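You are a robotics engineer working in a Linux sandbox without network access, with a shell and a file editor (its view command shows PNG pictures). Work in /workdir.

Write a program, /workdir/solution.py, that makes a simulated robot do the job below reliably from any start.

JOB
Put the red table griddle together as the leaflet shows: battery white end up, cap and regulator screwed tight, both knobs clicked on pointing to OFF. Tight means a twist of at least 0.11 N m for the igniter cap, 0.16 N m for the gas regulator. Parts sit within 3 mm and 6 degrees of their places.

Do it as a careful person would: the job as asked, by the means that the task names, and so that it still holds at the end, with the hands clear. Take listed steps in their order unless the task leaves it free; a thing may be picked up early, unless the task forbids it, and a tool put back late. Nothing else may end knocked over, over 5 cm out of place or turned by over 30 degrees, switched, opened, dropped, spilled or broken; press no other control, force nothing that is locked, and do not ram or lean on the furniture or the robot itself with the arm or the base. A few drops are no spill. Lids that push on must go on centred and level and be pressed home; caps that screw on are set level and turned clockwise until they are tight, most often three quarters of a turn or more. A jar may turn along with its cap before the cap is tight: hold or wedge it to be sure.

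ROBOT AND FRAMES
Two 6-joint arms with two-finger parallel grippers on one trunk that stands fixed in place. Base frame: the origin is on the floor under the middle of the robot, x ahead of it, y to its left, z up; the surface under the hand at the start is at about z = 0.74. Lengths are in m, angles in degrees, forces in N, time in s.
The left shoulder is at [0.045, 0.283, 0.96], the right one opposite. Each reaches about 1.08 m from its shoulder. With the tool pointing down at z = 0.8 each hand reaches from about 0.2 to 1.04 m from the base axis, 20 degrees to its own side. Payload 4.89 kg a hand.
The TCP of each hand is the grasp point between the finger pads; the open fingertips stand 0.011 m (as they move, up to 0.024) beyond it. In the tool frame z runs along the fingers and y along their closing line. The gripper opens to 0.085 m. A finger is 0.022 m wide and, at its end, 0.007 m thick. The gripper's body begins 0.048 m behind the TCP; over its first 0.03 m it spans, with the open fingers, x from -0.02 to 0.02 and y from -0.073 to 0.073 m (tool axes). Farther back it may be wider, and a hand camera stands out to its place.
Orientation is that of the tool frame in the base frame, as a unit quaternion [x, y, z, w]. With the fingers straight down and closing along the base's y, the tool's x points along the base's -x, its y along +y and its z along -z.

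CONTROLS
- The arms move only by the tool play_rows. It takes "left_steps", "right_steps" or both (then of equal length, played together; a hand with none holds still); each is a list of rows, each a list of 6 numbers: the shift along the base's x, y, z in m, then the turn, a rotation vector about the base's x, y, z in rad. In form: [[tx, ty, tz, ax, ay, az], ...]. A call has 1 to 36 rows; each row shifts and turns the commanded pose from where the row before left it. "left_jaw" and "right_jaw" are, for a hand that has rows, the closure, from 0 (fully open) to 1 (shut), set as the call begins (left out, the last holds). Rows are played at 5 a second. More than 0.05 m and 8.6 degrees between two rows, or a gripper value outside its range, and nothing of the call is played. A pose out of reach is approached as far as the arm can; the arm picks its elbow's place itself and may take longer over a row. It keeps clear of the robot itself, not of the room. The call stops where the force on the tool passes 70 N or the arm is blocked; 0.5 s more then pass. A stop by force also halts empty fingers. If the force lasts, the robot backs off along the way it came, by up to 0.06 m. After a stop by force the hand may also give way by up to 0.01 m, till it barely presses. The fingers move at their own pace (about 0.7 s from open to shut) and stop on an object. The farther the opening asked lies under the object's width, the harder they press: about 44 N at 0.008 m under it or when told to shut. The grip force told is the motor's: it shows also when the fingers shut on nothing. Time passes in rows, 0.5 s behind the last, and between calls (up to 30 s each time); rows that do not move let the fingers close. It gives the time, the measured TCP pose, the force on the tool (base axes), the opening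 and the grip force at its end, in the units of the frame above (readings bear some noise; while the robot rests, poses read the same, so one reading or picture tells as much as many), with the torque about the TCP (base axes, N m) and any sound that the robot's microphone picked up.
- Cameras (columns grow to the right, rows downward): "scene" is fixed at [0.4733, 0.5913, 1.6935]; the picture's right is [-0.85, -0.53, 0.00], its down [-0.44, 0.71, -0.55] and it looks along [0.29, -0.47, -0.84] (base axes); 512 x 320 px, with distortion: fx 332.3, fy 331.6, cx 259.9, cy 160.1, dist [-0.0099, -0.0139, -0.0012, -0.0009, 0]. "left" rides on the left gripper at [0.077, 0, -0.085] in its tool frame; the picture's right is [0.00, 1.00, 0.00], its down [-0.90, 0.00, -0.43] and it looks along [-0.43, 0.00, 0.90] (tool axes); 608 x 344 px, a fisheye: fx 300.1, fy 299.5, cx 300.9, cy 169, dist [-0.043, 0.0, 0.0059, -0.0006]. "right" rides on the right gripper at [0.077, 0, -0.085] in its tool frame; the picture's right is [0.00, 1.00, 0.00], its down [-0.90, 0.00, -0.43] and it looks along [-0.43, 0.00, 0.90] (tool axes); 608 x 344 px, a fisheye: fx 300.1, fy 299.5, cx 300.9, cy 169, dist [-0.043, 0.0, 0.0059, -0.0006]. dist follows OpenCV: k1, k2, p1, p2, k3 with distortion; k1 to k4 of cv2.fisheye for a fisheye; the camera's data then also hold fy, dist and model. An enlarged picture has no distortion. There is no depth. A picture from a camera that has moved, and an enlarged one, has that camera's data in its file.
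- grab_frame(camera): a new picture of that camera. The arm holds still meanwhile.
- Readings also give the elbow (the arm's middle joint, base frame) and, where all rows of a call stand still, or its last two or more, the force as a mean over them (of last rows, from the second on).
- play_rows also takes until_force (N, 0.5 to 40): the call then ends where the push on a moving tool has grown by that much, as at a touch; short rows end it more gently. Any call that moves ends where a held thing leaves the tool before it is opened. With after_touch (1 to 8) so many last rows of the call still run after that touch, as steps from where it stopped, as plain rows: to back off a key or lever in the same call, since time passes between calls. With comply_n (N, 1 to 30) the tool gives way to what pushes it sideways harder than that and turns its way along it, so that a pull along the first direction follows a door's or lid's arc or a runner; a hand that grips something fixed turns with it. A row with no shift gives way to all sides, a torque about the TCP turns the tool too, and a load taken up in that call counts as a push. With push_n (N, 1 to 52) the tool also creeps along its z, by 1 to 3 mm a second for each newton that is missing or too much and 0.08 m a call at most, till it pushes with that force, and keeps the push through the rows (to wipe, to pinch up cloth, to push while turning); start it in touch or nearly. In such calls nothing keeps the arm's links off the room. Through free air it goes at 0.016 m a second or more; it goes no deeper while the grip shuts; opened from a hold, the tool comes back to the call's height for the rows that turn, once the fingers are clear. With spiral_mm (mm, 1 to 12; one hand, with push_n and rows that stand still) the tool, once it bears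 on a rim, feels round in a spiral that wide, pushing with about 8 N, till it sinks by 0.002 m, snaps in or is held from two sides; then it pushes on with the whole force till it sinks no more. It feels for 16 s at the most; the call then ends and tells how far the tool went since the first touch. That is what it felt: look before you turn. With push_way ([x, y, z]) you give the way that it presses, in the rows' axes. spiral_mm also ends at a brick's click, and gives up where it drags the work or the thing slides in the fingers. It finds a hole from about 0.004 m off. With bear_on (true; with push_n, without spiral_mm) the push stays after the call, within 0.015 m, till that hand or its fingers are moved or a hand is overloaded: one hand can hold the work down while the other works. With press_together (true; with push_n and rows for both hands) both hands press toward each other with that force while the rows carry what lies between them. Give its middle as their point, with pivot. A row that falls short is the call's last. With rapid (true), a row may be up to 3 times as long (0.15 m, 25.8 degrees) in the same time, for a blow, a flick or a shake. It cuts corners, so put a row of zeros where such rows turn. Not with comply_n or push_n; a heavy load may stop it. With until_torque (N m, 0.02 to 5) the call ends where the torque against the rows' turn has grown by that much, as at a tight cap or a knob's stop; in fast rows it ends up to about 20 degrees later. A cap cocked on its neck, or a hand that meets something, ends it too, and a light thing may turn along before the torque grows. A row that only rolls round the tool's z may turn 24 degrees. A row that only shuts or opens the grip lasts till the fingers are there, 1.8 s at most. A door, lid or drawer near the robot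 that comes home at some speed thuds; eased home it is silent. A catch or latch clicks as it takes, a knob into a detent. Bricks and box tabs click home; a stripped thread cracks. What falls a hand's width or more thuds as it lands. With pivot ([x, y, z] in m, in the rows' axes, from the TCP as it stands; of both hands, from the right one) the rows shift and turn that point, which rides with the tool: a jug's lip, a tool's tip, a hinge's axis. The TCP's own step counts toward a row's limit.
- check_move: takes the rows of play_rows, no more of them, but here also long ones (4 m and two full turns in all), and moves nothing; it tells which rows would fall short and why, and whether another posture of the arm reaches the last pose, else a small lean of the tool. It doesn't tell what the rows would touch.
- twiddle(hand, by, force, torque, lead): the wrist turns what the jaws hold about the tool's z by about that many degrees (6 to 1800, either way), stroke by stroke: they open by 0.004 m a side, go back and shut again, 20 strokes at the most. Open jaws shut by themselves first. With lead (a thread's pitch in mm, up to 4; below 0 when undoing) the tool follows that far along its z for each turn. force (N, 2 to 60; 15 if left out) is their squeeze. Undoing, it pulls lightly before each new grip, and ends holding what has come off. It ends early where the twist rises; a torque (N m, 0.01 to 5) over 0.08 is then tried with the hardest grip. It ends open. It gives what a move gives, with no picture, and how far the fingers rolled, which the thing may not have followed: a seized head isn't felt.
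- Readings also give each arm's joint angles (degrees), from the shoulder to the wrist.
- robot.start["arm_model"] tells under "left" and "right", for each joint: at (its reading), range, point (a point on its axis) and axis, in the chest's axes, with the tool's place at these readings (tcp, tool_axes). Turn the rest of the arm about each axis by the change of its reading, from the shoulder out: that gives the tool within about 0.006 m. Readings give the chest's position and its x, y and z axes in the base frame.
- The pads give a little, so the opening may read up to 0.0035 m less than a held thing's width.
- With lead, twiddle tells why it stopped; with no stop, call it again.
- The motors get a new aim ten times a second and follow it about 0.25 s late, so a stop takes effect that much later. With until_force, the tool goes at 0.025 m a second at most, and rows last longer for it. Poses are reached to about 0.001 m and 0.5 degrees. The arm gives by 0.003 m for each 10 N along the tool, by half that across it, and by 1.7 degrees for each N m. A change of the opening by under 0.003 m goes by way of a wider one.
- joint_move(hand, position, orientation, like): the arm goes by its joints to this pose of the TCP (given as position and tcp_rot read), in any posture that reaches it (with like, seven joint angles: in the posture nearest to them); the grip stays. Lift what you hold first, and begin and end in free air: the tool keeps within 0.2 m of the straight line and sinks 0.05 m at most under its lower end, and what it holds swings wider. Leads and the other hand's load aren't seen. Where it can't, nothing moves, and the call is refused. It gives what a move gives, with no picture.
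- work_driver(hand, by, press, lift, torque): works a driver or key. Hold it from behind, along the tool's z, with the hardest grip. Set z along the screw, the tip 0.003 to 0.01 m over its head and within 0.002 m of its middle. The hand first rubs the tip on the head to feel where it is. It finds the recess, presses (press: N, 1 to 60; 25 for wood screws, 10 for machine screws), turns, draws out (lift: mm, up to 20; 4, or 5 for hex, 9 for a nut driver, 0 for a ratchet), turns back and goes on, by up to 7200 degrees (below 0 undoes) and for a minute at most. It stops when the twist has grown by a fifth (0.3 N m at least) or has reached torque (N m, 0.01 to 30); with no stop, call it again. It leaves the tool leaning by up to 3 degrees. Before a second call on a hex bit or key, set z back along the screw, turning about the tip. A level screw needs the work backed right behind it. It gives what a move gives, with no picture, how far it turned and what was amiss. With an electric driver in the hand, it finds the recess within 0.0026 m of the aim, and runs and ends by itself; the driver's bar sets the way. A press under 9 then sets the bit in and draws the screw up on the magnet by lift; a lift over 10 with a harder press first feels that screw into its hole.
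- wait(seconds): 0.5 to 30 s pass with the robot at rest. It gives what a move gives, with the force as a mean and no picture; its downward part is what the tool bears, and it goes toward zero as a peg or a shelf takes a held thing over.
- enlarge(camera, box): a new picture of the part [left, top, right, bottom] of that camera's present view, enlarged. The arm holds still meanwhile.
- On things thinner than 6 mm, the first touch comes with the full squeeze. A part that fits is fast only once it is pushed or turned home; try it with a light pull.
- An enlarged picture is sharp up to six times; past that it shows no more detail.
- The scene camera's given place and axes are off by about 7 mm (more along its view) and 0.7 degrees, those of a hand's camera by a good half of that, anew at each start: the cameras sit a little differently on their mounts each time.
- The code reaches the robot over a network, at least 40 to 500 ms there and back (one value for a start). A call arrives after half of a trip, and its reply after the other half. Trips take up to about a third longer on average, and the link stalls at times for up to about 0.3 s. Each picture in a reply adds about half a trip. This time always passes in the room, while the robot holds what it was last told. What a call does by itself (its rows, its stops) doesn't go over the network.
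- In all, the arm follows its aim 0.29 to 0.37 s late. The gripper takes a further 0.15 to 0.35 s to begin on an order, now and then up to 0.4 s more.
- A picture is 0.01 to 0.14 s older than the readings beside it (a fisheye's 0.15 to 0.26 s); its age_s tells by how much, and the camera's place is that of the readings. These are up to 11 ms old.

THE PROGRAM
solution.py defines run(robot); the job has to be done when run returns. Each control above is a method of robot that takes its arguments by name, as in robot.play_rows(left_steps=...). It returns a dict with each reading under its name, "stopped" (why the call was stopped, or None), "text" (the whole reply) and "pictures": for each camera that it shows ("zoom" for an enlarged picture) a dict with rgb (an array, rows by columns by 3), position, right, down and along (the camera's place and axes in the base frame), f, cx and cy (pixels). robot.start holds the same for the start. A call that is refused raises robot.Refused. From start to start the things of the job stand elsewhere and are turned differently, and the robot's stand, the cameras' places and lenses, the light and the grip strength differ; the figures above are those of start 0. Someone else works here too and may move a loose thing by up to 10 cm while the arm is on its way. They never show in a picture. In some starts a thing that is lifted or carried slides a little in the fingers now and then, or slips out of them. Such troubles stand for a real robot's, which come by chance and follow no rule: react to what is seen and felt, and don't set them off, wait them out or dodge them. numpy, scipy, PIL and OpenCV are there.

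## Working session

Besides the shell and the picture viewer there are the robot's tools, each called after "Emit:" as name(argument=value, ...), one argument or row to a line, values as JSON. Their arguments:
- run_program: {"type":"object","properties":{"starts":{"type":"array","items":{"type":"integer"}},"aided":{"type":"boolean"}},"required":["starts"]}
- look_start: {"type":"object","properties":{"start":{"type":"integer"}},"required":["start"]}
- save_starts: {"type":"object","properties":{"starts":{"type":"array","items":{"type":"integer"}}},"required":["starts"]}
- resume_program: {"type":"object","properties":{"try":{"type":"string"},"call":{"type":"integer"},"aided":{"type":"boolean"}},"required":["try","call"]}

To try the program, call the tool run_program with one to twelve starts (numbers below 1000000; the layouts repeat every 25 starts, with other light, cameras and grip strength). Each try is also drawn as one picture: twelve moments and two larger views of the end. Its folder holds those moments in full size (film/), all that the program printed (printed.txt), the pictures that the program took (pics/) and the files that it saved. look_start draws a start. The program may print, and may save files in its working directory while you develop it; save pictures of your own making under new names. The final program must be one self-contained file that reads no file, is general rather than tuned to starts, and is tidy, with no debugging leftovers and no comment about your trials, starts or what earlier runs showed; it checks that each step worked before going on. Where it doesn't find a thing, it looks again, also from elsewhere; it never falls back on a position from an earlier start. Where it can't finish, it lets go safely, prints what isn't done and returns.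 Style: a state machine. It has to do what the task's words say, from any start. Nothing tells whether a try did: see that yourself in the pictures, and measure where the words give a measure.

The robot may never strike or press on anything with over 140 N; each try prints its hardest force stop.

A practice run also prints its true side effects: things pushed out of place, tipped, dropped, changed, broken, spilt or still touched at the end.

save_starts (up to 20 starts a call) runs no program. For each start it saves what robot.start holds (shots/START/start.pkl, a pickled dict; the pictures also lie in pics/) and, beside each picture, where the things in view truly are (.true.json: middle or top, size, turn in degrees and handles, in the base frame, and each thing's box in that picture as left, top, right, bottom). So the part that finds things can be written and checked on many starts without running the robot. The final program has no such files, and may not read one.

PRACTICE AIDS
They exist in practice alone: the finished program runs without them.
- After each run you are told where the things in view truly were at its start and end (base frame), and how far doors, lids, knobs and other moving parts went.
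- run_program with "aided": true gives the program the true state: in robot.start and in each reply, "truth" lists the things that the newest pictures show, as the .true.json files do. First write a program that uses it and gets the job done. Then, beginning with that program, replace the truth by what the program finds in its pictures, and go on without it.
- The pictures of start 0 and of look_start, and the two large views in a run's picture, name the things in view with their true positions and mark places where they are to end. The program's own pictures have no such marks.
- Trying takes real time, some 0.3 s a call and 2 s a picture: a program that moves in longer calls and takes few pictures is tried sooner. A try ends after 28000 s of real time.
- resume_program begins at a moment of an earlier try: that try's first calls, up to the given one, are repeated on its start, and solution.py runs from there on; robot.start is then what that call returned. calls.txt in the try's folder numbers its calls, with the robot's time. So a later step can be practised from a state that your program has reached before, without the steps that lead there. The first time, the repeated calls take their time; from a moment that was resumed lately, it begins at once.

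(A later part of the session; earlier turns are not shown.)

```bash
cd /workdir/dev; sed -n 300,580p src/g_job.py; cat build.py wrap.py ed.py lg.py
```

```text
        if unseen or merit > LIKELY and norm((pose - part.pose)[:2, 3]) > 7:
            raise Trouble(f'the {part.kind.name} is not between the fingers')
        hand.settle(tool, 1.3)
        if pick.hold.flat:
            hand.move(tool @ shift(z=12), step=2, until_force=3)
        hand.set_jaws(0)
        self.feel_hold()
        if self.sled:
            return State.SLIDE
        if self.plan.purpose is Purpose.BRACE:
            return State.JOIN
        self.take(hand, pick)
        hand.pair(self.helper)
        self.taken_from, self.gazed = pick.pose if part.shape.lowest(pick.pose) < TABLE_TOP + 10 else None, None
        return State.CARRY

    def join(self):
        """While one hand keeps its hold, the other comes over the part's far side."""
        self.helper, self.plan = self.hand, self.plan.then
        self.hand = self.plan.pick.hand
        self.look_from_above(110, 0)
        self.plan.pick.pose = self.part.pose
        return State.GRASP

    def take(self, hand, stance):
        """Notes the part as held. The pads have centred it and, unless the other hand has it too, turned it to their faces."""
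        off = inv(hand.pose) @ stance.tool
        if self.helper:
            self.part.put(shift(*-off[1, 3] * hand.pose[:3, 1]) @ stance.pose, hand)
        else:
            self.part.put(hand.pose @ shift(off[0, 3], 0, off[2, 3]) @ inv(stance.hold.tool), hand)

    def slide(self):
        hand, sled, start = self.hand, self.sled, self.hand.pose
        hand.move(shift(*self.way) @ start, step=5, until_force=35)
        sled.put(shift(*(hand.pose - start)[:2, 3]) @ sled.pose)
        self.let_go()
        self.refind(sled, [hand.look()])
        return State.CHOOSE

    # ---- putting it in its place

    def goal_tool(self):
        """The tool's pose with the part at its goal."""
        goal = self.plan.put.pose
        if self.plan.purpose is Purpose.SEAT:
            seats = self.world.seat(self.part) @ np.array(self.part.kind.same)
            goal = seats[norm(seats - goal, axis=1)[:, :3].sum(1).argmin()]
        return goal @ inv(self.part.local)

    def carry(self):
        over = {Purpose.SEAT: self.part.kind.entry + 15, Purpose.STAGE: 15, Purpose.PASS: 0}
        self.travel(raised(self.goal_tool(), over[self.plan.purpose]))
        self.feel_hold()
        return State.AIM

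    def aim(self):
        """Measures how the part sits in the fingers and, in the same picture, where its seat is."""
        hand, part, world, views = self.hand, self.part, self.world, [self.hand.look()]
        if self.helper:     # the plate hides its seat, so the pictures only correct the hands' readings
            self.helper.look()
            return State.SEAT
        if self.plan.purpose is Purpose.SEAT:
            self.refind(world.body, views)
        merit, pose = world.confirm_held(part, views)
        if merit < FAINT:
            raise Trouble(f'the {part.kind.name} is not made out in the fingers')
        part.put(pointed(part.kind, pose, views), hand)
        if self.plan.purpose is Purpose.PASS:
            return State.HAND_OVER
        tool = raised(self.goal_tool(), part.kind.rest * (self.plan.purpose is Purpose.SEAT))
        if world.gap(hand_shape(self.plan.put.hold.width), tool, part) < -2.5:
            raise Trouble(f'the {part.kind.name} has slid too far in the fingers')
        return State.SEAT

    def hand_over(self):
        """The other hand comes from its side and grips the part; only then does this one let go."""
        giver, plan = self.hand, self.plan
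        take = replace(plan.then.pick, pose=self.part.pose @ inv(plan.put.pose) @ plan.then.pick.pose)
        taker, ready = take.hand, take.tool @ shift(z=-80)
        taker.go(ready, opening=take.hold.width + take.spare)
        if taker.move(take.tool, step=5, until_force=5):
            taker.settle(take.tool, 1.3)
            taker.set_jaws(0)
        if not taker.holds(take.hold.width):
            taker.set_jaws(take.hold.width + take.spare)
            taker.go(ready, taker.home, step=25)
            giver.set_jaws(0)
            raise Trouble(f'the {taker.side} hand did not get hold of the {self.part.kind.name}')
        giver.set_jaws(plan.put.hold.width + plan.put.spare)
        self.take(taker, take)
        self.plan, self.taken_from = plan.then, None
        try:
            giver.go(giver.pose @ shift(z=-80), giver.home, step=25)
        finally:
            self.hand = taker
        return State.CARRY

    def seat(self):
        """Lowers the part onto its seat or the table; where it bears too high, it feels round for the way in."""
        hand, kind, goal = self.hand, self.part.kind, self.goal_tool()
        seating = self.plan.purpose is Purpose.SEAT
        entry, rest = (kind.entry, kind.rest) if seating else (2, 0)
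        hand.go(raised(goal, max(hand.pose[2, 3] - goal[2, 3], entry + 4)), step=25)
        if hand.move(raised(goal, entry + 3), step=5, until_force=6):
            hand.settle(raised(goal, entry + 3), 0.45 if seating else 3)
            hand.move(raised(goal, rest - (0 if seating and kind is BATTERY else 3)), step=2, until_force=4)
        self.feel_hold()
        if seating and rest + 2 < hand.height_over(goal) < entry + 2:
            hand.feel_round()
        if hand.height_over(goal) > (rest + kind.slop if seating else 6) and not self.clicked():
            return State.RETRY
        return State.CLICK if seating and kind.clicks else State.RELEASE

    def clicked(self):
        return self.sounds[-1:] == ['snap']

    def click(self):
        """Pushes a little harder each time, till the part is heard to click on."""
        for push in (8, 12, 16):
            if not self.clicked():
                self.hand.play([STILL] * 5, push_n=push, push_way=[0, 0, -1])
        return State.RELEASE if self.clicked() else State.RETRY

    def retry(self):
        """Lifts a part that has not gone home, to aim anew."""
        hand, kind = self.hand, self.part.kind
        hand.go(raised(hand.pose, max(10, self.goal_tool()[2, 3] + kind.entry + 15 - hand.pose[2, 3])), step=10)
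        self.feel_hold()
        self.tries += 1
        if self.tries > 3:
            raise Trouble(f'the {kind.name} does not go home')
        return State.AIM

    def let_go(self):
        """Opens the fingers a little and rises to where the camera sees the part."""
        hand = self.hand
        hand.set_jaws(hand.opening + 10)
        clear = self.part.points()[:, 2].max() + 30 - hand.pose[2, 3]
        hand.go(withdrawn(hand.pose, max(clear, 10)), step=12)
        hand.go(raised(hand.pose, 28), opening=60)

    def release(self):
        part, world, self.focus = self.part, self.world, self.part.centre
        if self.plan.purpose is Purpose.STAGE:
            world.place(part, self.plan.put.pose)
            self.let_go()
            return State.CHOOSE
        part.put(world.seat(part), world.body)
        if part.kind.lead:
            return State.SCREW
        self.dismiss()
        self.let_go()
        return State.CHECK

    def straddle(self):
        """Brings the open fingers upright round a part that sits on its thread; gives that stance."""
        part, hold = self.part, self.part.kind.plain_holds[0]
        poses = raised(part.pose, part.kind.rest) @ np.array(ROUND)
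        options = [stance for hand in self.hands.values() for stance in stances(hand, hold, poses, lift=False)]
        if not options:
            raise Trouble(f'no hand reaches the {part.kind.name} from above')
        stance = min(options, key=lambda stance: (stance.hand is not self.hand,
                                                  abs(heading(stance.tool) - heading(self.plan.put.tool))))
        hand = stance.hand
        self.use(hand)
        if norm((stance.tool - hand.pose)[:3, 3]) > 25:
            self.travel(raised(stance.tool, 70), hold.width + 10)
        hand.set_jaws(hold.width + 10)
        hand.go(stance.tool, step=10)
        hand.settle(stance.tool, 0.7)
        return stance

    def screw(self):
        """Screws the part on till it is tight. One that binds early or never is not on its thread."""
        hand, part, kind = self.straddle().hand, self.part, self.part.kind
        for _ in range(3):
            part.rolled += hand.screw(1080, torque=kind.twist, lead=kind.lead)
            tight = 'torque asked for' in hand.text
            if tight or part.rolled > 2500:
                break
        self.let_go()
        if tight and part.rolled > 540:
            return State.CHECK
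        return State.UNSCREW

    def unscrew(self):
        """Takes the part off its thread, to set it anew."""
        part, stance = self.part, self.straddle()
        stance.hand.screw(-1800, lead=-part.kind.lead)
        part.rolled, self.taken_from = 0.0, None
        part.put(stance.pose)
        if not stance.hand.holds(stance.hold.width):
            raise Trouble(f'the {part.kind.name} does not come off its thread')
        stance.hand.set_jaws(0)
        self.take(stance.hand, replace(stance, pose=stance.hand.pose @ inv(stance.hold.tool)))
        return State.RETRY

    def measure(self, views, spread):
        """Where the part is seen near its seat, or None."""
        self.refind(self.world.body, views)
        merit, pose = self.world.confirm(self.part, views, spread)
        return pointed(self.part.kind, pose, views) if merit > LIKELY else None

    def accept(self, pose):
        part = self.part
        part.done = pose is not None and self.world.sits(part, pose) and (self.clicked() or not part.kind.clicks)
        if part.done and part.kind.clicks:
            self.sounds.clear()
        return part.done

    def check(self):
        """Looks whether the part sits in its place."""
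        views = self.body_views(-70) if self.part.kind.heavy else [self.hand.look()]
        return State.CHOOSE if self.accept(self.measure(views, RIDING)) else State.INSPECT

    def inspect(self):
        """Looks at a doubtful part from three sides."""
        part, self.focus = self.part, self.part.centre
        pose = self.measure(self.gaze_at(part.centre), TUMBLED)
        if self.accept(pose):
            return State.CHOOSE
        if part.kind.lead and pose is not None and misfit(part.kind, pose, part.pose)[0] < 12:
            return State.UNSCREW
        part.put(pose)
        if pose is not None and self.world.possible(part, pose):
            return State.CHOOSE
        raise Trouble(f'the {part.kind.name} does not sit in its place')

    # ---- troubles and the end

    def resting_tool(self, part):
        """The tool's pose with the held part back where it was taken, or else on a free spot; None if there is none."""
        hand, shape = self.hand, hand_shape(round(self.hand.opening + 10))
        lowered = raised(part.pose, TABLE_TOP - min(part.shape.lowest(part.pose), shape.lowest(hand.pose)))
        spots = [shift(*spot - part.centre[:2]) @ lowered for spot in self.world.free_spots(part)]
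        tools = (pose @ inv(part.local) for pose in [self.taken_from] + spots * (not part.kind.heavy) if pose is not None)
        return next((tool for tool in tools if hand.reaches(tool) and self.world.gap(shape, tool, part) > -2), None)

    def set_down(self):
        """Frees the hands; what they still hold is lowered till it bears."""
        for part in self.world.riders(self.hand):
            self.focus, lost = part.centre, 'left the tool' in self.hand.stopped
            hands = sorted({self.hand, self.helper or self.hand}, key=attrgetter('opening'))
            if lost or hands[0].opening < 1:
                part.put(None)
                if self.helper:
                    self.helper, self.hand = hands
                    self.dismiss()
                    if self.hand.opening > 1:
                        self.hand.move(raised(self.hand.pose, TABLE_TOP + 45 - self.hand.pose[2, 3]), step=3, until_force=5)
                continue
            hand, tool = self.hand, self.resting_tool(part)
            if tool is not None and norm((tool - hand.pose)[:3, 3]) > 5 and self.troubles < 22:
                self.travel(raised(tool, 25))
            hand.move(raised(hand.pose, TABLE_TOP - 5 - part.shape.lowest(part.pose)), step=3, until_force=4)
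            self.focus = part.centre
            part.put(part.pose)
        self.dismiss()
        self.back_off()

    def recover(self):
        self.set_down()
        return State.LOOK_AROUND if self.world.surveyed else State.SURVEY

    def park(self):
        self.set_down()
        self.travel(self.hand.home)
        return State.DONE


def run(robot):
    Job(robot).run()
"""build.py final | build.py dev [stop-expression] [run-folder call [state]]"""
import glob,sys,pickle
s=''.join(open(f).read() for f in sorted(glob.glob('/workdir/dev/src/[a-h]_*.py')))
if sys.argv[1]=='dev':
    stop=sys.argv[2] if len(sys.argv)>2 and sys.argv[2] else '()'; R=None
    if len(sys.argv)>4:
        L=[x for x in pickle.load(open(f'/workdir/runs/{sys.argv[3]}/states.pkl','rb')) if x['call']==int(sys.argv[4]) and (len(sys.argv)<6 or x['state']==sys.argv[5])]
        R=L[0]; print('resume',R['state'],R['call'])
    s+=open('/workdir/dev/wrap.py').read()+f'\nRESUME={R!r}\ndef STOP(job,px): return {stop}\n'
open('/workdir/solution.py','w').write(s); compile(s,'solution.py','exec'); print(len(s.split('\n')),'lines')


# ======================= development wrapper (not part of the final program)
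import pickle, base64, time, sys, traceback
np.set_printoptions(suppress=True, linewidth=200)
def _v(T): return None if T is None else np.round(np.r_[T[:3,3],rotvec(T)],1)
class _Proxy:
    def __init__(s, r, n): s._r=r; s.n=n; s.start=r.start; s.Refused=r.Refused; s.truth=None; s.pic=None; s.clock=0
    def __getattr__(s, name):
        f=getattr(s._r,name)
        def call(**k):
            s.n+=1; r=f(**k); s.truth=r.get('truth') or s.truth; s.clock=r.get('clock',s.clock)
            if name in('enlarge','grab_frame'):
                s.pic=list(r['pictures'].values())[0]; return r
            h=k.get('hand') or ('left' if 'left_steps' in k else 'right')
            t=[l[:150] for l in r['text'].split('\n') if not l.startswith(('left_','right_','chest','clock','left joints','right joints'))]
            o={a:(round(b,2) if isinstance(b,float) else b) for a,b in k.items() if not a.endswith('_steps') and a!='hand'}
            if 'left_steps' in k and 'right_steps' in k: t.append(f"R p={np.round(np.array(r['right_position'])*1000,1)} F={r['right_wrist_force']} w={r['right_gripper_width']*1000:.1f}")
            _log(f"   #{s.n} t={r['clock']:.0f} {h[0]} {name[:4]} n={len(k.get(h+'_steps',[]))} {o or ''} p={np.round(np.array(r[h+'_position'])*1000,1)} F={r[h+'_wrist_force']} w={r[h+'_gripper_width']*1000:.1f} g={r[h+'_gripper_force']} {t or ''}")
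            return r
        return call
_LOG=open('log.txt','w')
def _log(*a): print(*a,file=_LOG,flush=True)
def _dplan(p,kind):
    st=lambda s: dict(vars(s),hand=s.hand.side,hold=[i for i,h in enumerate(kind.holds) if h is s.hold][0])
    try: return p and dict(purpose=p.purpose.name,pick=st(p.pick),put=st(p.put),then=_dplan(p.then,kind))
    except IndexError: return None
def _lplan(d,kind,H):
    st=lambda s: Stance(**dict(s,hand=H[s['hand']],hold=kind.holds[s['hold']]))
    return d and Plan(Purpose[d['purpose']],st(d['pick']),st(d['put']),_lplan(d['then'],kind,H))
def _dump(job):
    W=job.world; H=job.hands
    ref=lambda b: None if b is None else b.side if isinstance(b,Hand) else W.things.index(b)
    return dict(things=[dict({k:v for k,v in vars(t).items() if k not in('kind','shape','seat')},base=ref(t.base)) for t in W.things],table=W.table,clutter=W.clutter,surveyed=W.surveyed,
        hands={h:{k:v for k,v in vars(x).items() if k not in('robot','sounds','partner')} for h,x in H.items()},helper=job.helper and job.helper.side,partner=bool(job.hand.partner),hand=job.hand.side,part=ref(job.part),sled=ref(job.sled),
        plan=job.part and _dplan(job.plan,job.part.kind),rest={k:v for k,v in vars(job).items() if k not in('robot','world','hands','hand','part','sled','plan','sounds','helper') and not callable(v)})
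def _load(d,robot):
    robot.start=dict(robot.start,**_START0) if robot else None
    job=Job(robot); W=job.world; H=job.hands
    ref=lambda b: None if b is None else H[b] if isinstance(b,str) else W.things[b]
    for t,x in zip(W.things,d['things']): vars(t).update(x,base=ref(x['base']))
    W.table,W.clutter,W.surveyed=d['table'],d['clutter'].reshape(-1,3),d['surveyed']
    for h,x in d['hands'].items(): vars(H[h]).update(x)
    job.hand=H[d['hand']]; job.part=ref(d['part']); job.sled=ref(d['sled']); vars(job).update(d['rest'])
    job.helper=H.get(d.get('helper')); job.hand.partner=job.helper if d.get('partner') else None
    job.plan=d['plan'] and _lplan(d['plan'],job.part.kind,H)
    return job
def _pack(x):
    if isinstance(x,np.ndarray): return ('ND',x.tolist(),str(x.dtype))
    if isinstance(x,np.generic): return x.item()
    if isinstance(x,dict): return {k:_pack(v) for k,v in x.items()}
    if isinstance(x,list): return [_pack(v) for v in x]
    return x
def _unpack(x):
    if isinstance(x,tuple) and x and x[0]=='ND': return np.array(x[1],x[2])
    if isinstance(x,dict): return {k:_unpack(v) for k,v in x.items()}
    if isinstance(x,list): return [_unpack(v) for v in x]
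    return x
def _st(s): return f"{s.hand.side[0]} w{s.hold.width}+{s.spare} c{s.cost:.1f} lean{angle(-s.tool[:3,2],UP):.0f} hd{heading(s.tool):.0f} at{s.tool[:3,3].round()}"
def _pl(p): return 'none' if p is None else f"{p.purpose.name} [{_st(p.pick)}] -> [{_st(p.put)}]"+(' then '+_pl(p.then) if p.then else '')
_START0={}
def run(robot):
    R=_unpack(RESUME); px=_Proxy(robot,R['call'] if R else 0)
    if R: _START0.update(R['start'])
    start0=R['start'] if R else {k:robot.start[k] for k in('arm_model','chest axes','chest position')}
    job=_load(R['job'],px) if R else Job(px); states=[]; looks=[]; W=job.world; cur=['']
    confirm0,hunt0,look0=World.confirm,World.hunt,Hand.look
    def logged(f0):
      def confirm(w,t,views,*a,**k):
        t0=time.process_time(); m,T=f0(w,t,views,*a,**k)
        _log(f"      confirm {t.kind.name} m={m:.2f} d={_v(inv(t.pose)@T)} at {T[:3,3].round()} {time.process_time()-t0:.1f}s")
        if looks: looks[-1]['fits'].append((t.kind.name,T,m))
        return m,T
      return confirm
    def hunt(w,t,views,tumbled):
        t0=time.process_time(); m,T=hunt0(w,t,views,tumbled)
        if m>.3 or tumbled: _log(f"      hunt{'T' if tumbled else ''} {t.kind.name} m={m:.2f} at {None if T is None else moved(T,t.shape.centre).round()} up {None if T is None else T[2,:3].round(2)} {time.process_time()-t0:.1f}s")
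        return m,T
    def look(hand):
        v=look0(hand); pic=dict(px.pic); pic['rgb']=cv2.imencode('.png',pic['rgb'])[1]
        looks.append(dict(n=px.n,state=cur[0],pic=pic,hand=hand.side,job=_dump(job),truth=px.truth,fits=[])); _log(f"   #{px.n} look {hand.side[0]}"); return v
    World.confirm,World.confirm_held,World.hunt,Hand.look=logged(confirm0),logged(World.confirm_held),hunt,look
    def traced(st,f):
        def g():
            if st.name in STOP(job,px): print('STOP at',st.name,px.n); return State.DONE
            cur[0]=st.name; states.append(dict(call=px.n,state=st.name,job=_dump(job),start=start0))
            _log(f"{st.name} #{px.n} {job.part and job.part.kind.name} {'slide '+job.sled.kind.name if job.sled else ''}")
            k=len(looks); plan=job.plan; t0=time.process_time()
            try: return f()
            except (Trouble,px.Refused) as e: _log('!!! TROUBLE',e); print('#',px.n,end=' '); raise
            except Exception: _log('!!! CRASH',traceback.format_exc()); raise
            finally:
                if job.plan is not plan and st.name=='APPROACH': _log('      plan',_pl(job.plan),f'{time.process_time()-t0:.1f}s')
                for l in looks[k:]: l['after']=_dump(job); pickle.dump(l,open(f"look{l['n']:03d}.pkl",'wb')); l['pic']=None
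                pickle.dump(_pack(states),open('states.pkl','wb'))
        return g
    if 'DROP' in STOP(job,px):
        # practice only: let a part fall on the way now and then, to exercise the recovery
        rng=np.random.default_rng(int(abs(px.start['left_position'][0])*1e4)+px.n); carry0=job.carry; dropped=[]
        def carry():
            h=job.hand; p=job.part
            if p.attempts>1 or p in dropped or job.plan.purpose is not Purpose.SEAT or rng.random()>DROP_P(p.kind): return carry0()
            dropped.append(p)
            got=[]; h.play=lambda rows,*a,**k: got.extend(rows); job.travel(raised(job.goal_tool(),p.kind.entry+15)); del h.play
            top=next((i for i,r in enumerate(got) if r==STILL),1); k=int(min(len(got)-1,top+rng.choice([-1,0,1,2,3,4,5,6,8,10]))); k=max(k,1)
            h.play(got[:k]); at=h.pose[:3,3].copy(); h.play(got[k:k+3],p.kind.width+3.5 if hasattr(p.kind,'width') else job.plan.pick.hold.width+3.5)
            h.play([STILL],job.plan.pick.hold.width+20); h.play([STILL]*2,0); _log('DROPPED',p.kind.name,at.round()); print('DROPPED',p.kind.name,px.n)
            job.feel_hold(); return State.AIM
        job.carry=carry
    only=[x for x in STOP(job,px) if isinstance(x,tuple) and x[0]=='ONLY']
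    if only:
        for i,p in enumerate(W.parts): p.done=i not in only[0][1:]
    if 'SKEW' in STOP(job,px):
        # practice only: aim the plate a little wrong, to exercise the feeling round
        aim0=job.aim; rng2=np.random.default_rng(int(abs(px.start['right_position'][0])*1e4))
        def aim():
            if job.helper and job.tries==0 and rng2.random()<.5:
                e=rng2.normal(0,1,3)*[1.2,1.2,.4]; _log('SKEW',e.round(2)); job.part.local=job.part.local@motion([e[0],e[1],0,0,0,e[2]])
            return aim0()
        job.aim=aim
    for st in State:
        if st is not State.DONE: setattr(job,st.name.lower(),traced(st,getattr(job,st.name.lower())))
    job.run(State[R['state']] if R else State.CALIBRATE)
    print('clock',px.clock,'calls',px.n,'cpu',round(time.process_time()))
def DROP_P(kind): return .3
def sub(f,*pairs):
    f='/workdir/dev/src/'+{'a':'a_geometry','b':'b_shapes','c':'c_vision','d':'d_hand','e':'e_things','f':'f_plans','g':'g_job'}[f]+'.py' if len(f)==1 else f
    s=open(f).read()
    for a,b in pairs:
        if isinstance(a,tuple):
            assert s.count(a[0])==1,(f,a,s.count(a[0])); i=s.index(a[0]); j=s.index(a[1],i) if a[1] else len(s); s=s[:i]+b+s[j:]
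        else:
            assert s.count(a)==1,(f,a,s.count(a)); s=s.replace(a,b)
    open(f,'w').write(s)
"""lg.py run [from [to]] : compact log"""
import sys,re
run=sys.argv[1]; a=int(sys.argv[2]) if len(sys.argv)>2 else 0; b=int(sys.argv[3]) if len(sys.argv)>3 else 99999; n=0
for l in open(f'/workdir/runs/{run}/log.txt'):
    m=re.search(r'#(\d+)',l)
    if m: n=int(m[1])
    if not a<=n<=b: continue
    l=re.sub(r' +',' ',l.rstrip())
    l=re.sub(r"\{'(left|right)_jaw': ([\d.]+)\}",lambda m:f'jaw{85*(1-float(m[2])):.0f}',l)
    for x,y in(("'",""),(' play',''),('until_force: ','uf'),('[ ','['),(' ]',']'),(', ',' '),('-0. ','0 '),(' 0. ',' 0 '),('; the commanded pose is now the measured one',''),('stopped in row','row'),(' (right hand)',''),(' (left hand)',''),('push_way: [0 0 -1]',''),('the push on the tool grew by','push+')): l=l.replace(x,y)
    l=re.sub(r'F=\[(\S+) (\S+) (\S+)\]',lambda m:'F=[%.0f %.0f %.0f]'%tuple(map(float,m.groups())) if max(abs(float(x)) for x in m.groups())>1.8 else '',l)
    l=re.sub(r' g=0\.\d','',l); l=re.sub(r' t=\d+','',l); l=re.sub(r' +',' ',l)
    print(l[:260])
```

```bash
cd /workdir/dev; ls ../runs | grep 025; for r in 5 8; do echo == $r; grep -n "TROUBLE\|CRASH\|plan " ../runs/025_start$r/log.txt | cut -c1-330 | head -12; done; cat /tmp/t18.py
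```

```text
025_start10
025_start11
025_start27
025_start28
025_start4
025_start5
025_start8
025_start9
== 5
99:      plan SEAT [r w3+20 c1.8 lean23 hd17 at[ 983. -144.  791.]] -> [r w3+9 c2.0 lean23 hd-1 at[921.  15. 817.]] 1.2s
101:      plan SEAT [r w3+20 c1.8 lean23 hd18 at[ 983. -146.  791.]] -> [r w3+9 c2.0 lean23 hd-1 at[921.  15. 817.]] 0.1s
141:!!! TROUBLE the right hand fell short: out of reach
142:      plan BRACE [r w3.6+20 c4.6 lean32 hd-2 at[715. 301. 787.]] -> [r w3.6+9 c2.3 lean32 hd-1 at[798. -44. 855.]] then SEAT [l w3.6+20 c0.2 lean0 hd-2 at[733. 573. 785.]] -> [l w3.6+9 c0.3 lean0 hd-1 at[813. 228. 854.]] 0.7s
146:!!! TROUBLE the right hand fell short: out of reach
150:!!! TROUBLE the right hand fell short: out of reach
== 8
70:      plan SEAT [r w3+20 c1.3 lean8 hd-11 at[ 976. -287.  790.]] -> [r w3+9 c1.2 lean8 hd-6 at[903. -61. 816.]] 1.0s
72:      plan SEAT [r w3+20 c1.3 lean8 hd-11 at[ 976. -288.  790.]] -> [r w3+9 c1.2 lean8 hd-6 at[903. -61. 816.]] 0.2s
110:!!! TROUBLE the right hand fell short: out of reach
111:      plan BRACE [r w3.6+20 c4.7 lean32 hd-5 at[685. 316. 788.]] -> [r w3.6+9 c2.4 lean32 hd-6 at[776. -56. 855.]] then SEAT [l w3.6+20 c0.2 lean0 hd-5 at[722. 587. 785.]] -> [l w3.6+9 c0.2 lean0 hd-6 at[817. 214. 853.]] 1.1s
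115:!!! TROUBLE the right hand fell short: out of reach
119:!!! TROUBLE the right hand fell short: out of reach
import sys; sys.path.insert(0,'/workdir/dev')
from t12 import *
from t12 import _pl
for s in map(int,sys.argv[1:]):
    job=job_for(s); W=job.world
    for sled,h,way in job.slides(W.parts):
        if sled is W.body: W.body.put(shift(*job.free_slide(sled,way))@sled.pose)
    for p in W.parts[:-1]: p.put(W.seat(p),W.body)
    p=W.parts[-1]; t0=time.time(); plan=Planner(W,list(job.hands.values()),p,p.pose).any_way()
    print(s,round(W.room(p,p.pose)),(W.body.pose-p.pose)[:2,3].round(),plan and plan.pick.hold.point,_pl(plan),f'{time.time()-t0:.1f}',flush=True)
```

```bash
cd /workdir/dev; python lg.py 025_start10 | sed -n '/^OVERVIEW/,$p' | head -150
```

```text
OVERVIEW #44 cooking plate
 #45 r n=12 p=[619.7 -402.4 1041.4] w=60.7
 #46 l n=10 jaw85 p=[832.4 19. 980.2] w=84.7
 #47 look l
 #48 l n=4 jaw85 p=[842.3 152.5 980.8] w=84.7
 #49 look l
 confirm body m=0.85 d=[-0.7 0.8 -0.3 0 0 -0.1] at [837. 87. 740.] 1.8s
 confirm drip cup m=0.86 d=[-0.1 -0.2 -0.3 1.4 0.4 0.1] at [941. -29. 765.] 0.4s
APPROACH #49 cooking plate
 #50 l n=8 p=[621. 400.7 1039.5] w=84.7
 #51 r n=19 jaw60 p=[687.6 305.8 846.2] w=60.7
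 #52 look r
 confirm cooking plate m=0.97 d=[1.4 0.3 0.1 0 0 -0.2] at [714. 440. 740.] 0.3s
 plan BRACE [r w3.6+20 c4.7 lean32 hd-4 at[691. 305. 787.]] -> [r w3.6+9 c2.4 lean32 hd-7 at[808. -47. 855.]] then SEAT [l w3.6+20 c0.2 lean0 hd-4 at[723. 576. 785.]] -> [l w3.6+9 c0.1 lean0 hd-7 at[854. 223. 853.]] 1.9s
APPROACH #52 cooking plate
 plan BRACE [r w3.6+20 c4.7 lean32 hd-4 at[692. 305. 787.]] -> [r w3.6+9 c2.4 lean32 hd-7 at[808. -47. 855.]] then SEAT [l w3.6+20 c0.2 lean0 hd-4 at[725. 576. 785.]] -> [l w3.6+9 c0.1 lean0 hd-7 at[854. 223. 853.]] 1.2s
GRASP #52 cooking plate
 #53 r n=1 jaw24 p=[691.1 305.1 846.5] w=23.6
 #54 r n=12 {uf6} p=[691.7 305.9 788.] w=23.6
 #55 look r
 confirm cooking plate m=0.63 d=[0.1 0.1 0.2 0 0 -0.] at [715. 440. 740.] 0.9s
 #56 r n=1 jaw0 p=[691.8 305.9 788.2] w=3.8 g=31.6
JOIN #56 cooking plate
 #57 l n=5 jaw60 p=[721.7 576.8 957.9] w=59.9
 #58 look l
 #59 l n=3 jaw60 p=[726.8 575.6 844.8] w=59.9
 #60 look l
 confirm cooking plate m=0.98 d=[-0.3 -0.3 -0.3 0 0 -0.1] at [714. 440. 739.] 0.5s
GRASP #60 cooking plate
 #61 l n=1 jaw24 p=[726.3 576.4 844.7] w=24.1
 #62 l n=13 {uf6} p=[724.6 576.8 785.8] w=24.1
 #63 look l
 confirm cooking plate m=0.92 d=[-0.1 0 0.1 0 0 -0.1] at [714. 440. 740.] 0.3s
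 #64 l n=1 p=[726.4 576.3 784.1] w=24.1
 #65 l n=1 jaw0 p=[726.3 576.2 784.1] w=3.3 g=31.2
CARRY #65 cooking plate
 #66 l n=21 p=[741.4 535.6 877.3] F=[1 1 -6] w=8.4 g=34.6 [row 9: the held thing left the tool R p=[706.8 263.9 882.4] w=0.0]
!!! TROUBLE the left hand fell short: row 9: the held thing left the tool
RECOVER #66 cooking plate
 #67 r n=1 jaw10 p=[705.7 266.4 882.4] w=10.2
 #68 r n=2 p=[705.8 266.6 908.1] w=10.2
 #69 r n=16 p=[617.7 -399.2 1040.2] w=10.2
 #70 l n=31 {uf5} p=[741. 537.7 786.8] F=[1 1 -4] w=3.3 g=31.0 ["row 31: the force on the tool changed by as much as was asked; the commanded pose now lies on the rows line as far along as t"]
 #71 l n=1 jaw14 p=[741. 537.6 786.8] w=12.7
 #72 l n=6 p=[739. 536.8 869.1] w=12.7
LOOK_AROUND #72 cooking plate
 #73 l n=11 jaw85 p=[753.2 355.5 900.4] w=85.3
 #74 look l
 #75 l n=15 jaw85 p=[782.1 419.2 900.5] w=85.3
 #76 look l
 #77 l n=15 jaw85 p=[714.9 435.1 900.9] w=85.3
 #78 look l
 confirm guard block m=0.92 d=[0.7 -0.1 -0.2 0 0 -0.1] at [918. 403. 740.] 0.7s
 hunt cooking plate m=0.86 at [740. 401. 759.] up [0 0 1.] 10.5s
 huntT cooking plate m=0.89 at [740. 401. 759.] up [0 0 1.] 45.2s
CHOOSE #78 cooking plate
OVERVIEW #78 cooking plate
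 #79 l n=19 jaw85 p=[827.3 21.1 980.3] w=85.3
 #80 look l
 #81 l n=4 jaw85 p=[846.3 155.4 981.6] w=85.3
 #82 look l
 confirm body m=0.86 d=[-0.2 -1.2 0.1 0 0 0.1] at [836. 86. 740.] 0.8s
 confirm drip cup m=0.89 d=[0.2 -0.5 -0.1 -0.1 -0.2 -0.1] at [941. -30. 765.] 0.5s
APPROACH #82 cooking plate
 #83 l n=8 p=[622.5 398. 1041.7] w=85.3
 #84 r n=18 jaw60 p=[709.6 264.5 846.1] w=60.9
 #85 look r
 confirm cooking plate m=0.91 d=[0.7 0.6 0 0 0 0.1] at [730. 402. 740.] 0.2s
 plan BRACE [r w3.6+6 c6.0 lean23 hd-4 at[710. 266. 787.]] -> [r w3.6+9 c1.8 lean23 hd-7 at[812. -48. 855.]] then SEAT [l w3.6+20 c0.2 lean0 hd-4 at[739. 537. 785.]] -> [l w3.6+9 c0.1 lean0 hd-7 at[853. 221. 853.]] 2.0s
APPROACH #85 cooking plate
 plan BRACE [r w3.6+6 c5.8 lean23 hd-4 at[711. 267. 787.]] -> [r w3.6+9 c1.8 lean23 hd-7 at[812. -48. 855.]] then SEAT [l w3.6+20 c0.2 lean0 hd-4 at[740. 538. 785.]] -> [l w3.6+9 c0.1 lean0 hd-7 at[853. 221. 853.]] 1.2s
GRASP #85 cooking plate
 #86 r n=1 jaw9 p=[709.1 267.4 846.4] w=10.0
 #87 r n=12 {uf6} p=[710.6 269.1 788.2] w=10.0
 #88 look r
 confirm cooking plate m=0.81 d=[0.6 0.2 0 0 0 0.1] at [730. 402. 740.] 0.7s
 #89 r n=1 p=[709.2 267.1 787.2] w=10.0
 #90 r n=1 jaw0 p=[709.1 267.1 787.1] w=3.8 g=31.8
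JOIN #90 cooking plate
 #91 l n=5 jaw60 p=[740.2 540. 953.2] w=60.1
 #92 look l
 #93 l n=3 jaw60 p=[739.1 540.5 846.4] w=60.1
 #94 look l
 confirm cooking plate m=0.98 d=[-0.2 -0.6 -0.3 0 0 -0.2] at [729. 402. 740.] 0.4s
GRASP #94 cooking plate
 #95 l n=1 jaw24 p=[740.6 537.6 846.5] w=23.2
 #96 l n=13 {uf6} p=[741.5 535.7 783.7] w=23.2
 #97 look l
 confirm cooking plate m=0.97 d=[0 0 0 0. 0 -0.] at [729. 402. 740.] 0.2s
 #98 l n=1 p=[740.3 538. 785.1] w=23.2
 #99 l n=1 jaw0 p=[740.1 538.3 785.2] w=3.5 g=31.3
CARRY #99 cooking plate
 #100 l n=19 p=[853.1 222.4 882.] F=[1 2 -3] w=3.5 g=31.4 [R p=[811.6 -47. 884.9] F=[-1 -2 -3] w=3.8]
AIM #100 cooking plate
SKEW [0.43 -0.85 -0.52]
 #101 look l
 #102 look r
SEAT #102 cooking plate
 #103 l n=1 p=[851.3 223. 881.7] F=[0 2 -4] w=3.5 g=31.2 [R p=[810.3 -46.8 883.5] F=[-1 -1 -2] w=3.8]
 #104 l n=3 {uf6} p=[852.5 222.7 870.9] F=[0 0 -4] w=3.5 g=32.0 [R p=[811.3 -46.8 872.7] w=3.8]
 #105 l n=1 p=[851.2 223.1 870.3] F=[1 -1 -4] w=3.5 g=31.0 [R p=[811.4 -46.7 872.6] w=3.8]
 #106 l n=10 {uf4} p=[851.4 222.9 869.4] F=[-0 -0 -5] w=3.5 g=31.3 ["row 3: the force on the tool changed by as much as was asked; the commanded pose now lies on the rows line as far along as t" R p=[811.2 -46.8 872.2] F=[0 -0 -2] w=3.8]
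RETRY #106 cooking plate
 #107 l n=2 p=[850.8 223. 881.1] F=[-1 -2 -4] w=3.5 g=31.8 [R p=[810.1 -47. 885.2] F=[1 1 -2] w=3.8]
AIM #107 cooking plate
 #108 look l
 #109 look r
SEAT #109 cooking plate
 #110 l n=1 p=[851.8 222.6 881.5] F=[-1 -3 -4] w=3.5 g=32.3 [R p=[811.1 -46.9 883.9] F=[2 2 -0] w=3.8]
 #111 l n=3 {uf6} p=[851.1 222.3 870.6] F=[-0 -5 -6] w=3.5 g=31.4 [R p=[810.7 -47.3 871.8] F=[1 5 -1] w=3.8]
 #112 l n=1 p=[851.5 223.5 870.6] F=[-1 -5 -4] w=3.5 g=31.4 [R p=[811.4 -46.4 873.4] F=[-1 4 -0] w=3.8]
 #113 l n=1 p=[851.6 222.6 870.6] F=[-1 -5 -4] w=3.5 g=31.4 [R p=[811.3 -47.2 872.2] F=[0 5 -1] w=3.8]
 #114 l n=1 p=[852.1 222.7 870.3] F=[-2 -7 -5] w=3.5 g=32.2 [R p=[811.4 -47. 872.2] F=[0 6 0] w=3.8]
 #115 l n=1 p=[851. 223.1 870.6] F=[-0 -8 -6] w=3.5 g=31.5 [R p=[811.1 -47. 872.4] F=[-1 5 0] w=3.8]
 #116 l n=11 {uf4} p=[851.7 222.4 868.8] F=[-1 -2 -3] w=3.5 g=31.9 ["row 3: the force on the tool changed by as much as was asked; the commanded pose now lies on the rows line as far along as t" R p=[811.5 -47.3 871.9] F=[1 2 -2] w=3.8]
RETRY #116 cooking plate
 #117 l n=2 p=[850.9 221.9 881.6] F=[0 -4 -5] w=3.5 g=31.3 [R p=[811.1 -48. 884.3] F=[1 4 -2] w=3.8]
AIM #117 cooking plate
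 #118 look l
 #119 look r
SEAT #119 cooking plate
 #120 l n=1 p=[851.8 222.3 881.9] F=[-1 -5 -4] w=3.5 g=31.7 [R p=[811.3 -47.6 884.3] F=[1 5 -2] w=3.8]
 #121 l n=3 {uf6} p=[851.4 222.8 870.6] F=[-1 -6 -4] w=3.5 g=31.6 [R p=[811.3 -47. 872.3] F=[-1 4 -0] w=3.8]
 #122 l n=11 {uf4} p=[852.1 222.8 868.1] F=[-1 -4 -3] w=3.5 g=31.5 ["row 3: the force on the tool changed by as much as was asked; the commanded pose now lies on the rows line as far along as t" R p=[811.1 -46.7 871.8] F=[-1 4 -2] w=3.8]
RETRY #122 cooking plate
 #123 l n=2 p=[851.6 223.2 881.5] F=[-0 -4 -4] w=3.5 g=31.4 [R p=[810.8 -46.6 884.9] F=[0 4 -2] w=3.8]
AIM #123 cooking plate
 #124 look l
 #125 look r
SEAT #125 cooking plate
 #126 l n=1 p=[851.6 223.3 881.7] F=[-1 -6 -4] w=3.5 g=31.7 [R p=[810.9 -46.4 883.8] F=[2 4 -2] w=3.8]
 #127 l n=3 {uf6} p=[850.9 222.8 870.5] F=[0 -5 -5] w=3.5 g=31.2 [R p=[810.8 -47. 872.] F=[2 4 -2] w=3.8]
 #128 l n=1 p=[852.1 222.8 870.2] F=[-1 -5 -4] w=3.5 g=31.4 [R p=[811. -46.8 872.] F=[1 5 -1] w=3.8]
 #129 l n=10 {uf4} p=[852.8 222.5 868.4] F=[0 -4 -5] w=3.5 g=31.7 ["row 3: the force on the tool changed by as much as was asked; the commanded pose now lies on the rows line as far along as t" R p=[811.5 -47.2 871.9] F=[-1 3 -1] w=3.8]
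RETRY #129 cooking plate
 #130 l n=2 p=[851.9 223.2 881.5] F=[-0 -7 -4] w=3.5 g=31.0 [R p=[812.4 -46.7 884.] F=[0 8 -2] w=3.8]
!!! TROUBLE the cooking plate does not go home
RECOVER #130 cooking plate
 #131 l n=14 p=[738.6 538.7 880.2] F=[-1 -7 -4] w=3.5 g=31.1 [R p=[710.3 267.2 881.7] F=[0 7 -3] w=3.8]
 #132 l n=34 {uf4} p=[739. 538.5 792.5] F=[-1 -5 -3] w=3.5 g=31.2 ["row 33: the force on the tool changed by as much as was asked; the commanded pose now lies on the rows line as far along as " R p=[707.4 267.3 793.9] F=[2 4 -2] w=3.8]
 #133 r n=1 jaw14 p=[707.8 266.2 794.7] w=14.1
 #134 r n=6 p=[706.9 263.9 870.5] w=14.1
 #135 r n=16 p=[619.5 -399.9 1039.2] w=14.1
 #136 l n=1 jaw14 p=[739.9 538.8 791.9] w=13.9
 #137 l n=6 p=[738.8 540.7 868.6] w=13.9
LOOK_AROUND #137 cooking plate
 #138 l n=18 jaw85 p=[714.5 365. 899.6] w=85.1
 #139 look l
 #140 l n=15 jaw85 p=[779.4 380.2 900.6] w=85.1
 #141 look l
```

```bash
cd /workdir/dev; python lg.py 025_start5 | tail -32 | cut -c1-300; echo; python lg.py 025_start9 | sed -n '/^APPROACH/,$p' | head -70 | cut -c1-220
```

```text
 #53 r n=1 p=[919.6 14. 832.4] w=2.9 g=23.9
 #54 r n=10 {uf4} p=[919.5 15.1 817.9] w=2.9 g=24.3 ["row 10: the force on the tool changed by as much as was asked; the commanded pose now lies on the rows line as far along as "]
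RELEASE #54 drip cup
 #55 r n=1 jaw13 p=[919.5 15.1 817.8] w=13.1
 #56 r n=2 p=[919. 15.8 834.4] w=13.1
 #57 r n=1 jaw60 p=[918.9 14.2 862.6] w=60.0
CHECK #57 drip cup
 #58 look r
 confirm body m=0.92 d=[0.5 -0.9 0 0 0 0.1] at [809. 93. 740.] 0.3s
 confirm drip cup m=0.85 d=[-0.2 -0.2 0 -1.8 -0.7 -0.] at [925. -10. 765.] 0.2s
CHOOSE #58 drip cup
OVERVIEW #58 cooking plate
 #59 r n=15 p=[621.2 -401.7 1040.] w=60.0
 #60 l n=10 jaw85 p=[806.3 23.8 978.8] w=85.0
 #61 look l
 #62 l n=4 jaw85 p=[808.9 158. 983.1] w=85.0
 #63 look l
 confirm body m=0.89 d=[2.8 -0.8 -0.1 -0.1 0 -0.3] at [811. 92. 740.] 0.4s
 confirm drip cup m=0.85 d=[-0.6 0.7 0.1 -0.6 0.2 -0.] at [927. -11. 765.] 0.4s
APPROACH #63 cooking plate
 #64 l n=7 p=[616.2 399.2 1041.] w=85.0
 #65 r n=19 jaw60 p=[712.5 281.3 871.9] w=60.0 [right hand out of reach approached as far as the arm can: row 17 (row 17: the arm would meet the other arm; short by 0.021 m and 1.0 degrees)]
!!! TROUBLE the right hand fell short: out of reach
 plan BRACE [r w3.6+20 c4.6 lean32 hd-2 at[715. 301. 787.]] -> [r w3.6+9 c2.3 lean32 hd-1 at[798. -44. 855.]] then SEAT [l w3.6+20 c0.2 lean0 hd-2 at[733. 573. 785.]] -> [l w3.6+9 c0.3 lean0 hd-1 at[813. 228. 854.]] 0.7s
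RECOVER #65 cooking plate
 #66 r n=1 jaw70 p=[712.5 281.2 871.8] w=70.0
 #67 r n=2 p=[712.6 280.8 879.5] w=70.0 [right hand out of reach approached as far as the arm can: row 1 (row 1: the arm would meet the other arm; short by 0.005 m and 0.0 degrees)]
!!! TROUBLE the right hand fell short: out of reach
RECOVER #67 cooking plate
 #68 r n=1 jaw80 p=[712.6 280.8 879.4] w=80.0
 #69 r n=2 p=[712.6 280.8 879.4] w=80.0 [right hand out of reach approached as far as the arm can: row 1 (row 1: the arm would meet the other arm; short by 0.012 m and 0.0 degrees)]
!!! TROUBLE the right hand fell short: out of reach

APPROACH #15 drip cup
 #16 l n=8 p=[619.6 400.7 1042.3] w=85.3
 #17 r n=9 jaw60 p=[923.1 -261.6 846.2] w=60.2
 #18 look r
 confirm drip cup m=0.88 d=[-10.6 26.8 0.1 0 0 1.] at [938. -265. 739.] 0.4s
 plan SEAT [r w3+20 c1.8 lean15 hd-15 at[923. -259. 791.]] -> [r w3+9 c1.5 lean15 hd-2 at[922. -27. 817.]] 1.1s
APPROACH #18 drip cup
 plan SEAT [r w3+20 c1.7 lean15 hd-14 at[927. -288. 791.]] -> [r w3+9 c1.5 lean15 hd-2 at[922. -27. 817.]] 0.2s
GRASP #18 drip cup
 #19 r n=1 jaw23 p=[928.7 -290.3 847.1] w=23.4
 #20 r n=12 {uf6} p=[928. -288.5 804.6] w=23.4 ["row 12: the force on the tool changed by as much as was asked; the commanded pose now lies on the rows line as far along as "]
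!!! TROUBLE the fingers met something on their way to the drip cup
RECOVER #20 drip cup
 #21 r n=1 jaw33 p=[927.9 -288.6 804.6] w=33.2
 #22 r n=5 p=[927.9 -291.7 870.3] w=33.2
LOOK_AROUND #22 drip cup
 #23 r n=9 jaw85 p=[950.8 -307.6 901.2] w=84.9
 #24 look r
 #25 r n=15 jaw85 p=[953. -250.6 905.2] w=84.9
 #26 look r
 #27 r n=15 jaw85 p=[913.1 -228.2 901.1] w=84.9
 #28 look r
 confirm battery holder m=0.94 d=[-0.2 -0.7 -0.1 0 0 -0.8] at [933. -111. 740.] 0.7s
 confirm igniter cap m=0.95 d=[-0.2 -0.8 0.1 0 0 0.] at [834. -285. 740.] 0.5s
 confirm burner tube m=0.80 d=[-3.4 0.5 0 0 0 -0.6] at [797. -160. 740.] 0.9s
 confirm burner tube m=0.83 d=[-2.3 -0.6 0 0 0 0.2] at [787. -110. 740.] 0.9s
 confirm gas regulator m=0.71 d=[0.5 0.4 0 0 0. 0.1] at [868. -355. 740.] 1.3s
 confirm drip cup m=0.37 d=[-19.5 37.6 0.1 0 0 2.4] at [948. -306. 739.] 1.2s
 hunt drip cup m=0.93 at [942. -332. 759.] up [0. 0 1.] 4.5s
CHOOSE #28 drip cup
APPROACH #28 drip cup
 #29 r n=20 jaw60 p=[933.2 -358. 847.5] w=60.0
 #30 look r
 confirm drip cup m=0.85 d=[-0.1 -0.8 0.1 0 0. -0.3] at [942. -331. 739.] 0.2s
 plan SEAT [r w3+20 c1.7 lean15 hd-12 at[932. -356. 791.]] -> [r w3+9 c1.5 lean15 hd-2 at[922. -27. 817.]] 0.9s
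APPROACH #30 drip cup
 plan SEAT [r w3+20 c1.7 lean15 hd-12 at[932. -355. 791.]] -> [r w3+9 c1.5 lean15 hd-2 at[922. -27. 817.]] 0.2s
GRASP #30 drip cup
 #31 r n=1 jaw23 p=[933.2 -357.9 847.3] w=23.0
 #32 r n=12 {uf6} p=[935.5 -356.3 792.] w=23.0
 #33 look r
 confirm drip cup m=0.76 d=[-0.3 0.2 0.3 0 0 -0.1] at [943. -332. 739.] 0.4s
 #34 r n=1 p=[933.8 -355. 791.] w=23.0
 #35 r n=1 jaw0 p=[933.1 -355.7 790.9] w=3.0 g=30.8
CARRY #35 drip cup
 #36 r n=19 p=[923.7 -26.2 885.8] w=3.0 g=30.5
AIM #36 drip cup
 #37 look r
 confirm body m=0.90 d=[-3.3 -0.4 -0.1 0 0. 0.1] at [810. 104. 740.] 1.6s
 confirm drip cup m=0.78 d=[0.1 -0.1 0.6 -0.2 0.2 -0.1] at [929. -1. 834.] 0.2s
SEAT #37 drip cup
 #38 r n=1 p=[919.3 -27.4 885.1] w=3.0 g=30.6
 #39 r n=11 {uf6} p=[919.2 -27.5 834.2] w=3.0 g=30.8
 #40 r n=11 {uf4} p=[919.6 -28. 816.8] F=[-0 -1 3] w=3.0 g=30.6
RELEASE #40 drip cup
 #41 r n=1 jaw13 p=[919.6 -28. 813.7] w=13.2
 #42 r n=2 p=[919.4 -28.7 837.1] w=13.2
 #43 r n=1 jaw60 p=[919.2 -28.7 864.7] w=60.3
CHECK #43 drip cup
 #44 look r
 confirm body m=0.85 d=[-0.2 -0.2 -0.1 0 0. 0.1] at [810. 104. 740.] 0.3s
 confirm drip cup m=0.81 d=[0.6 -0.6 0.2 0 -1. -0.2] at [925. -3. 765.] 0.2s
CHOOSE #44 drip cup
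OVERVIEW #44 cooking plate
 #45 r n=12 p=[622. -400.3 1040.9] w=60.3
 #46 l n=10 jaw85 p=[807.7 34.7 981.] w=85.3
 #47 look l
 #48 l n=4 jaw85 p=[812.1 173. 979.5] w=85.3
 #49 look l
 confirm body m=0.90 d=[3.4 0.5 0.2 0 0 -0.1] at [813. 104. 740.] 0.7s
```

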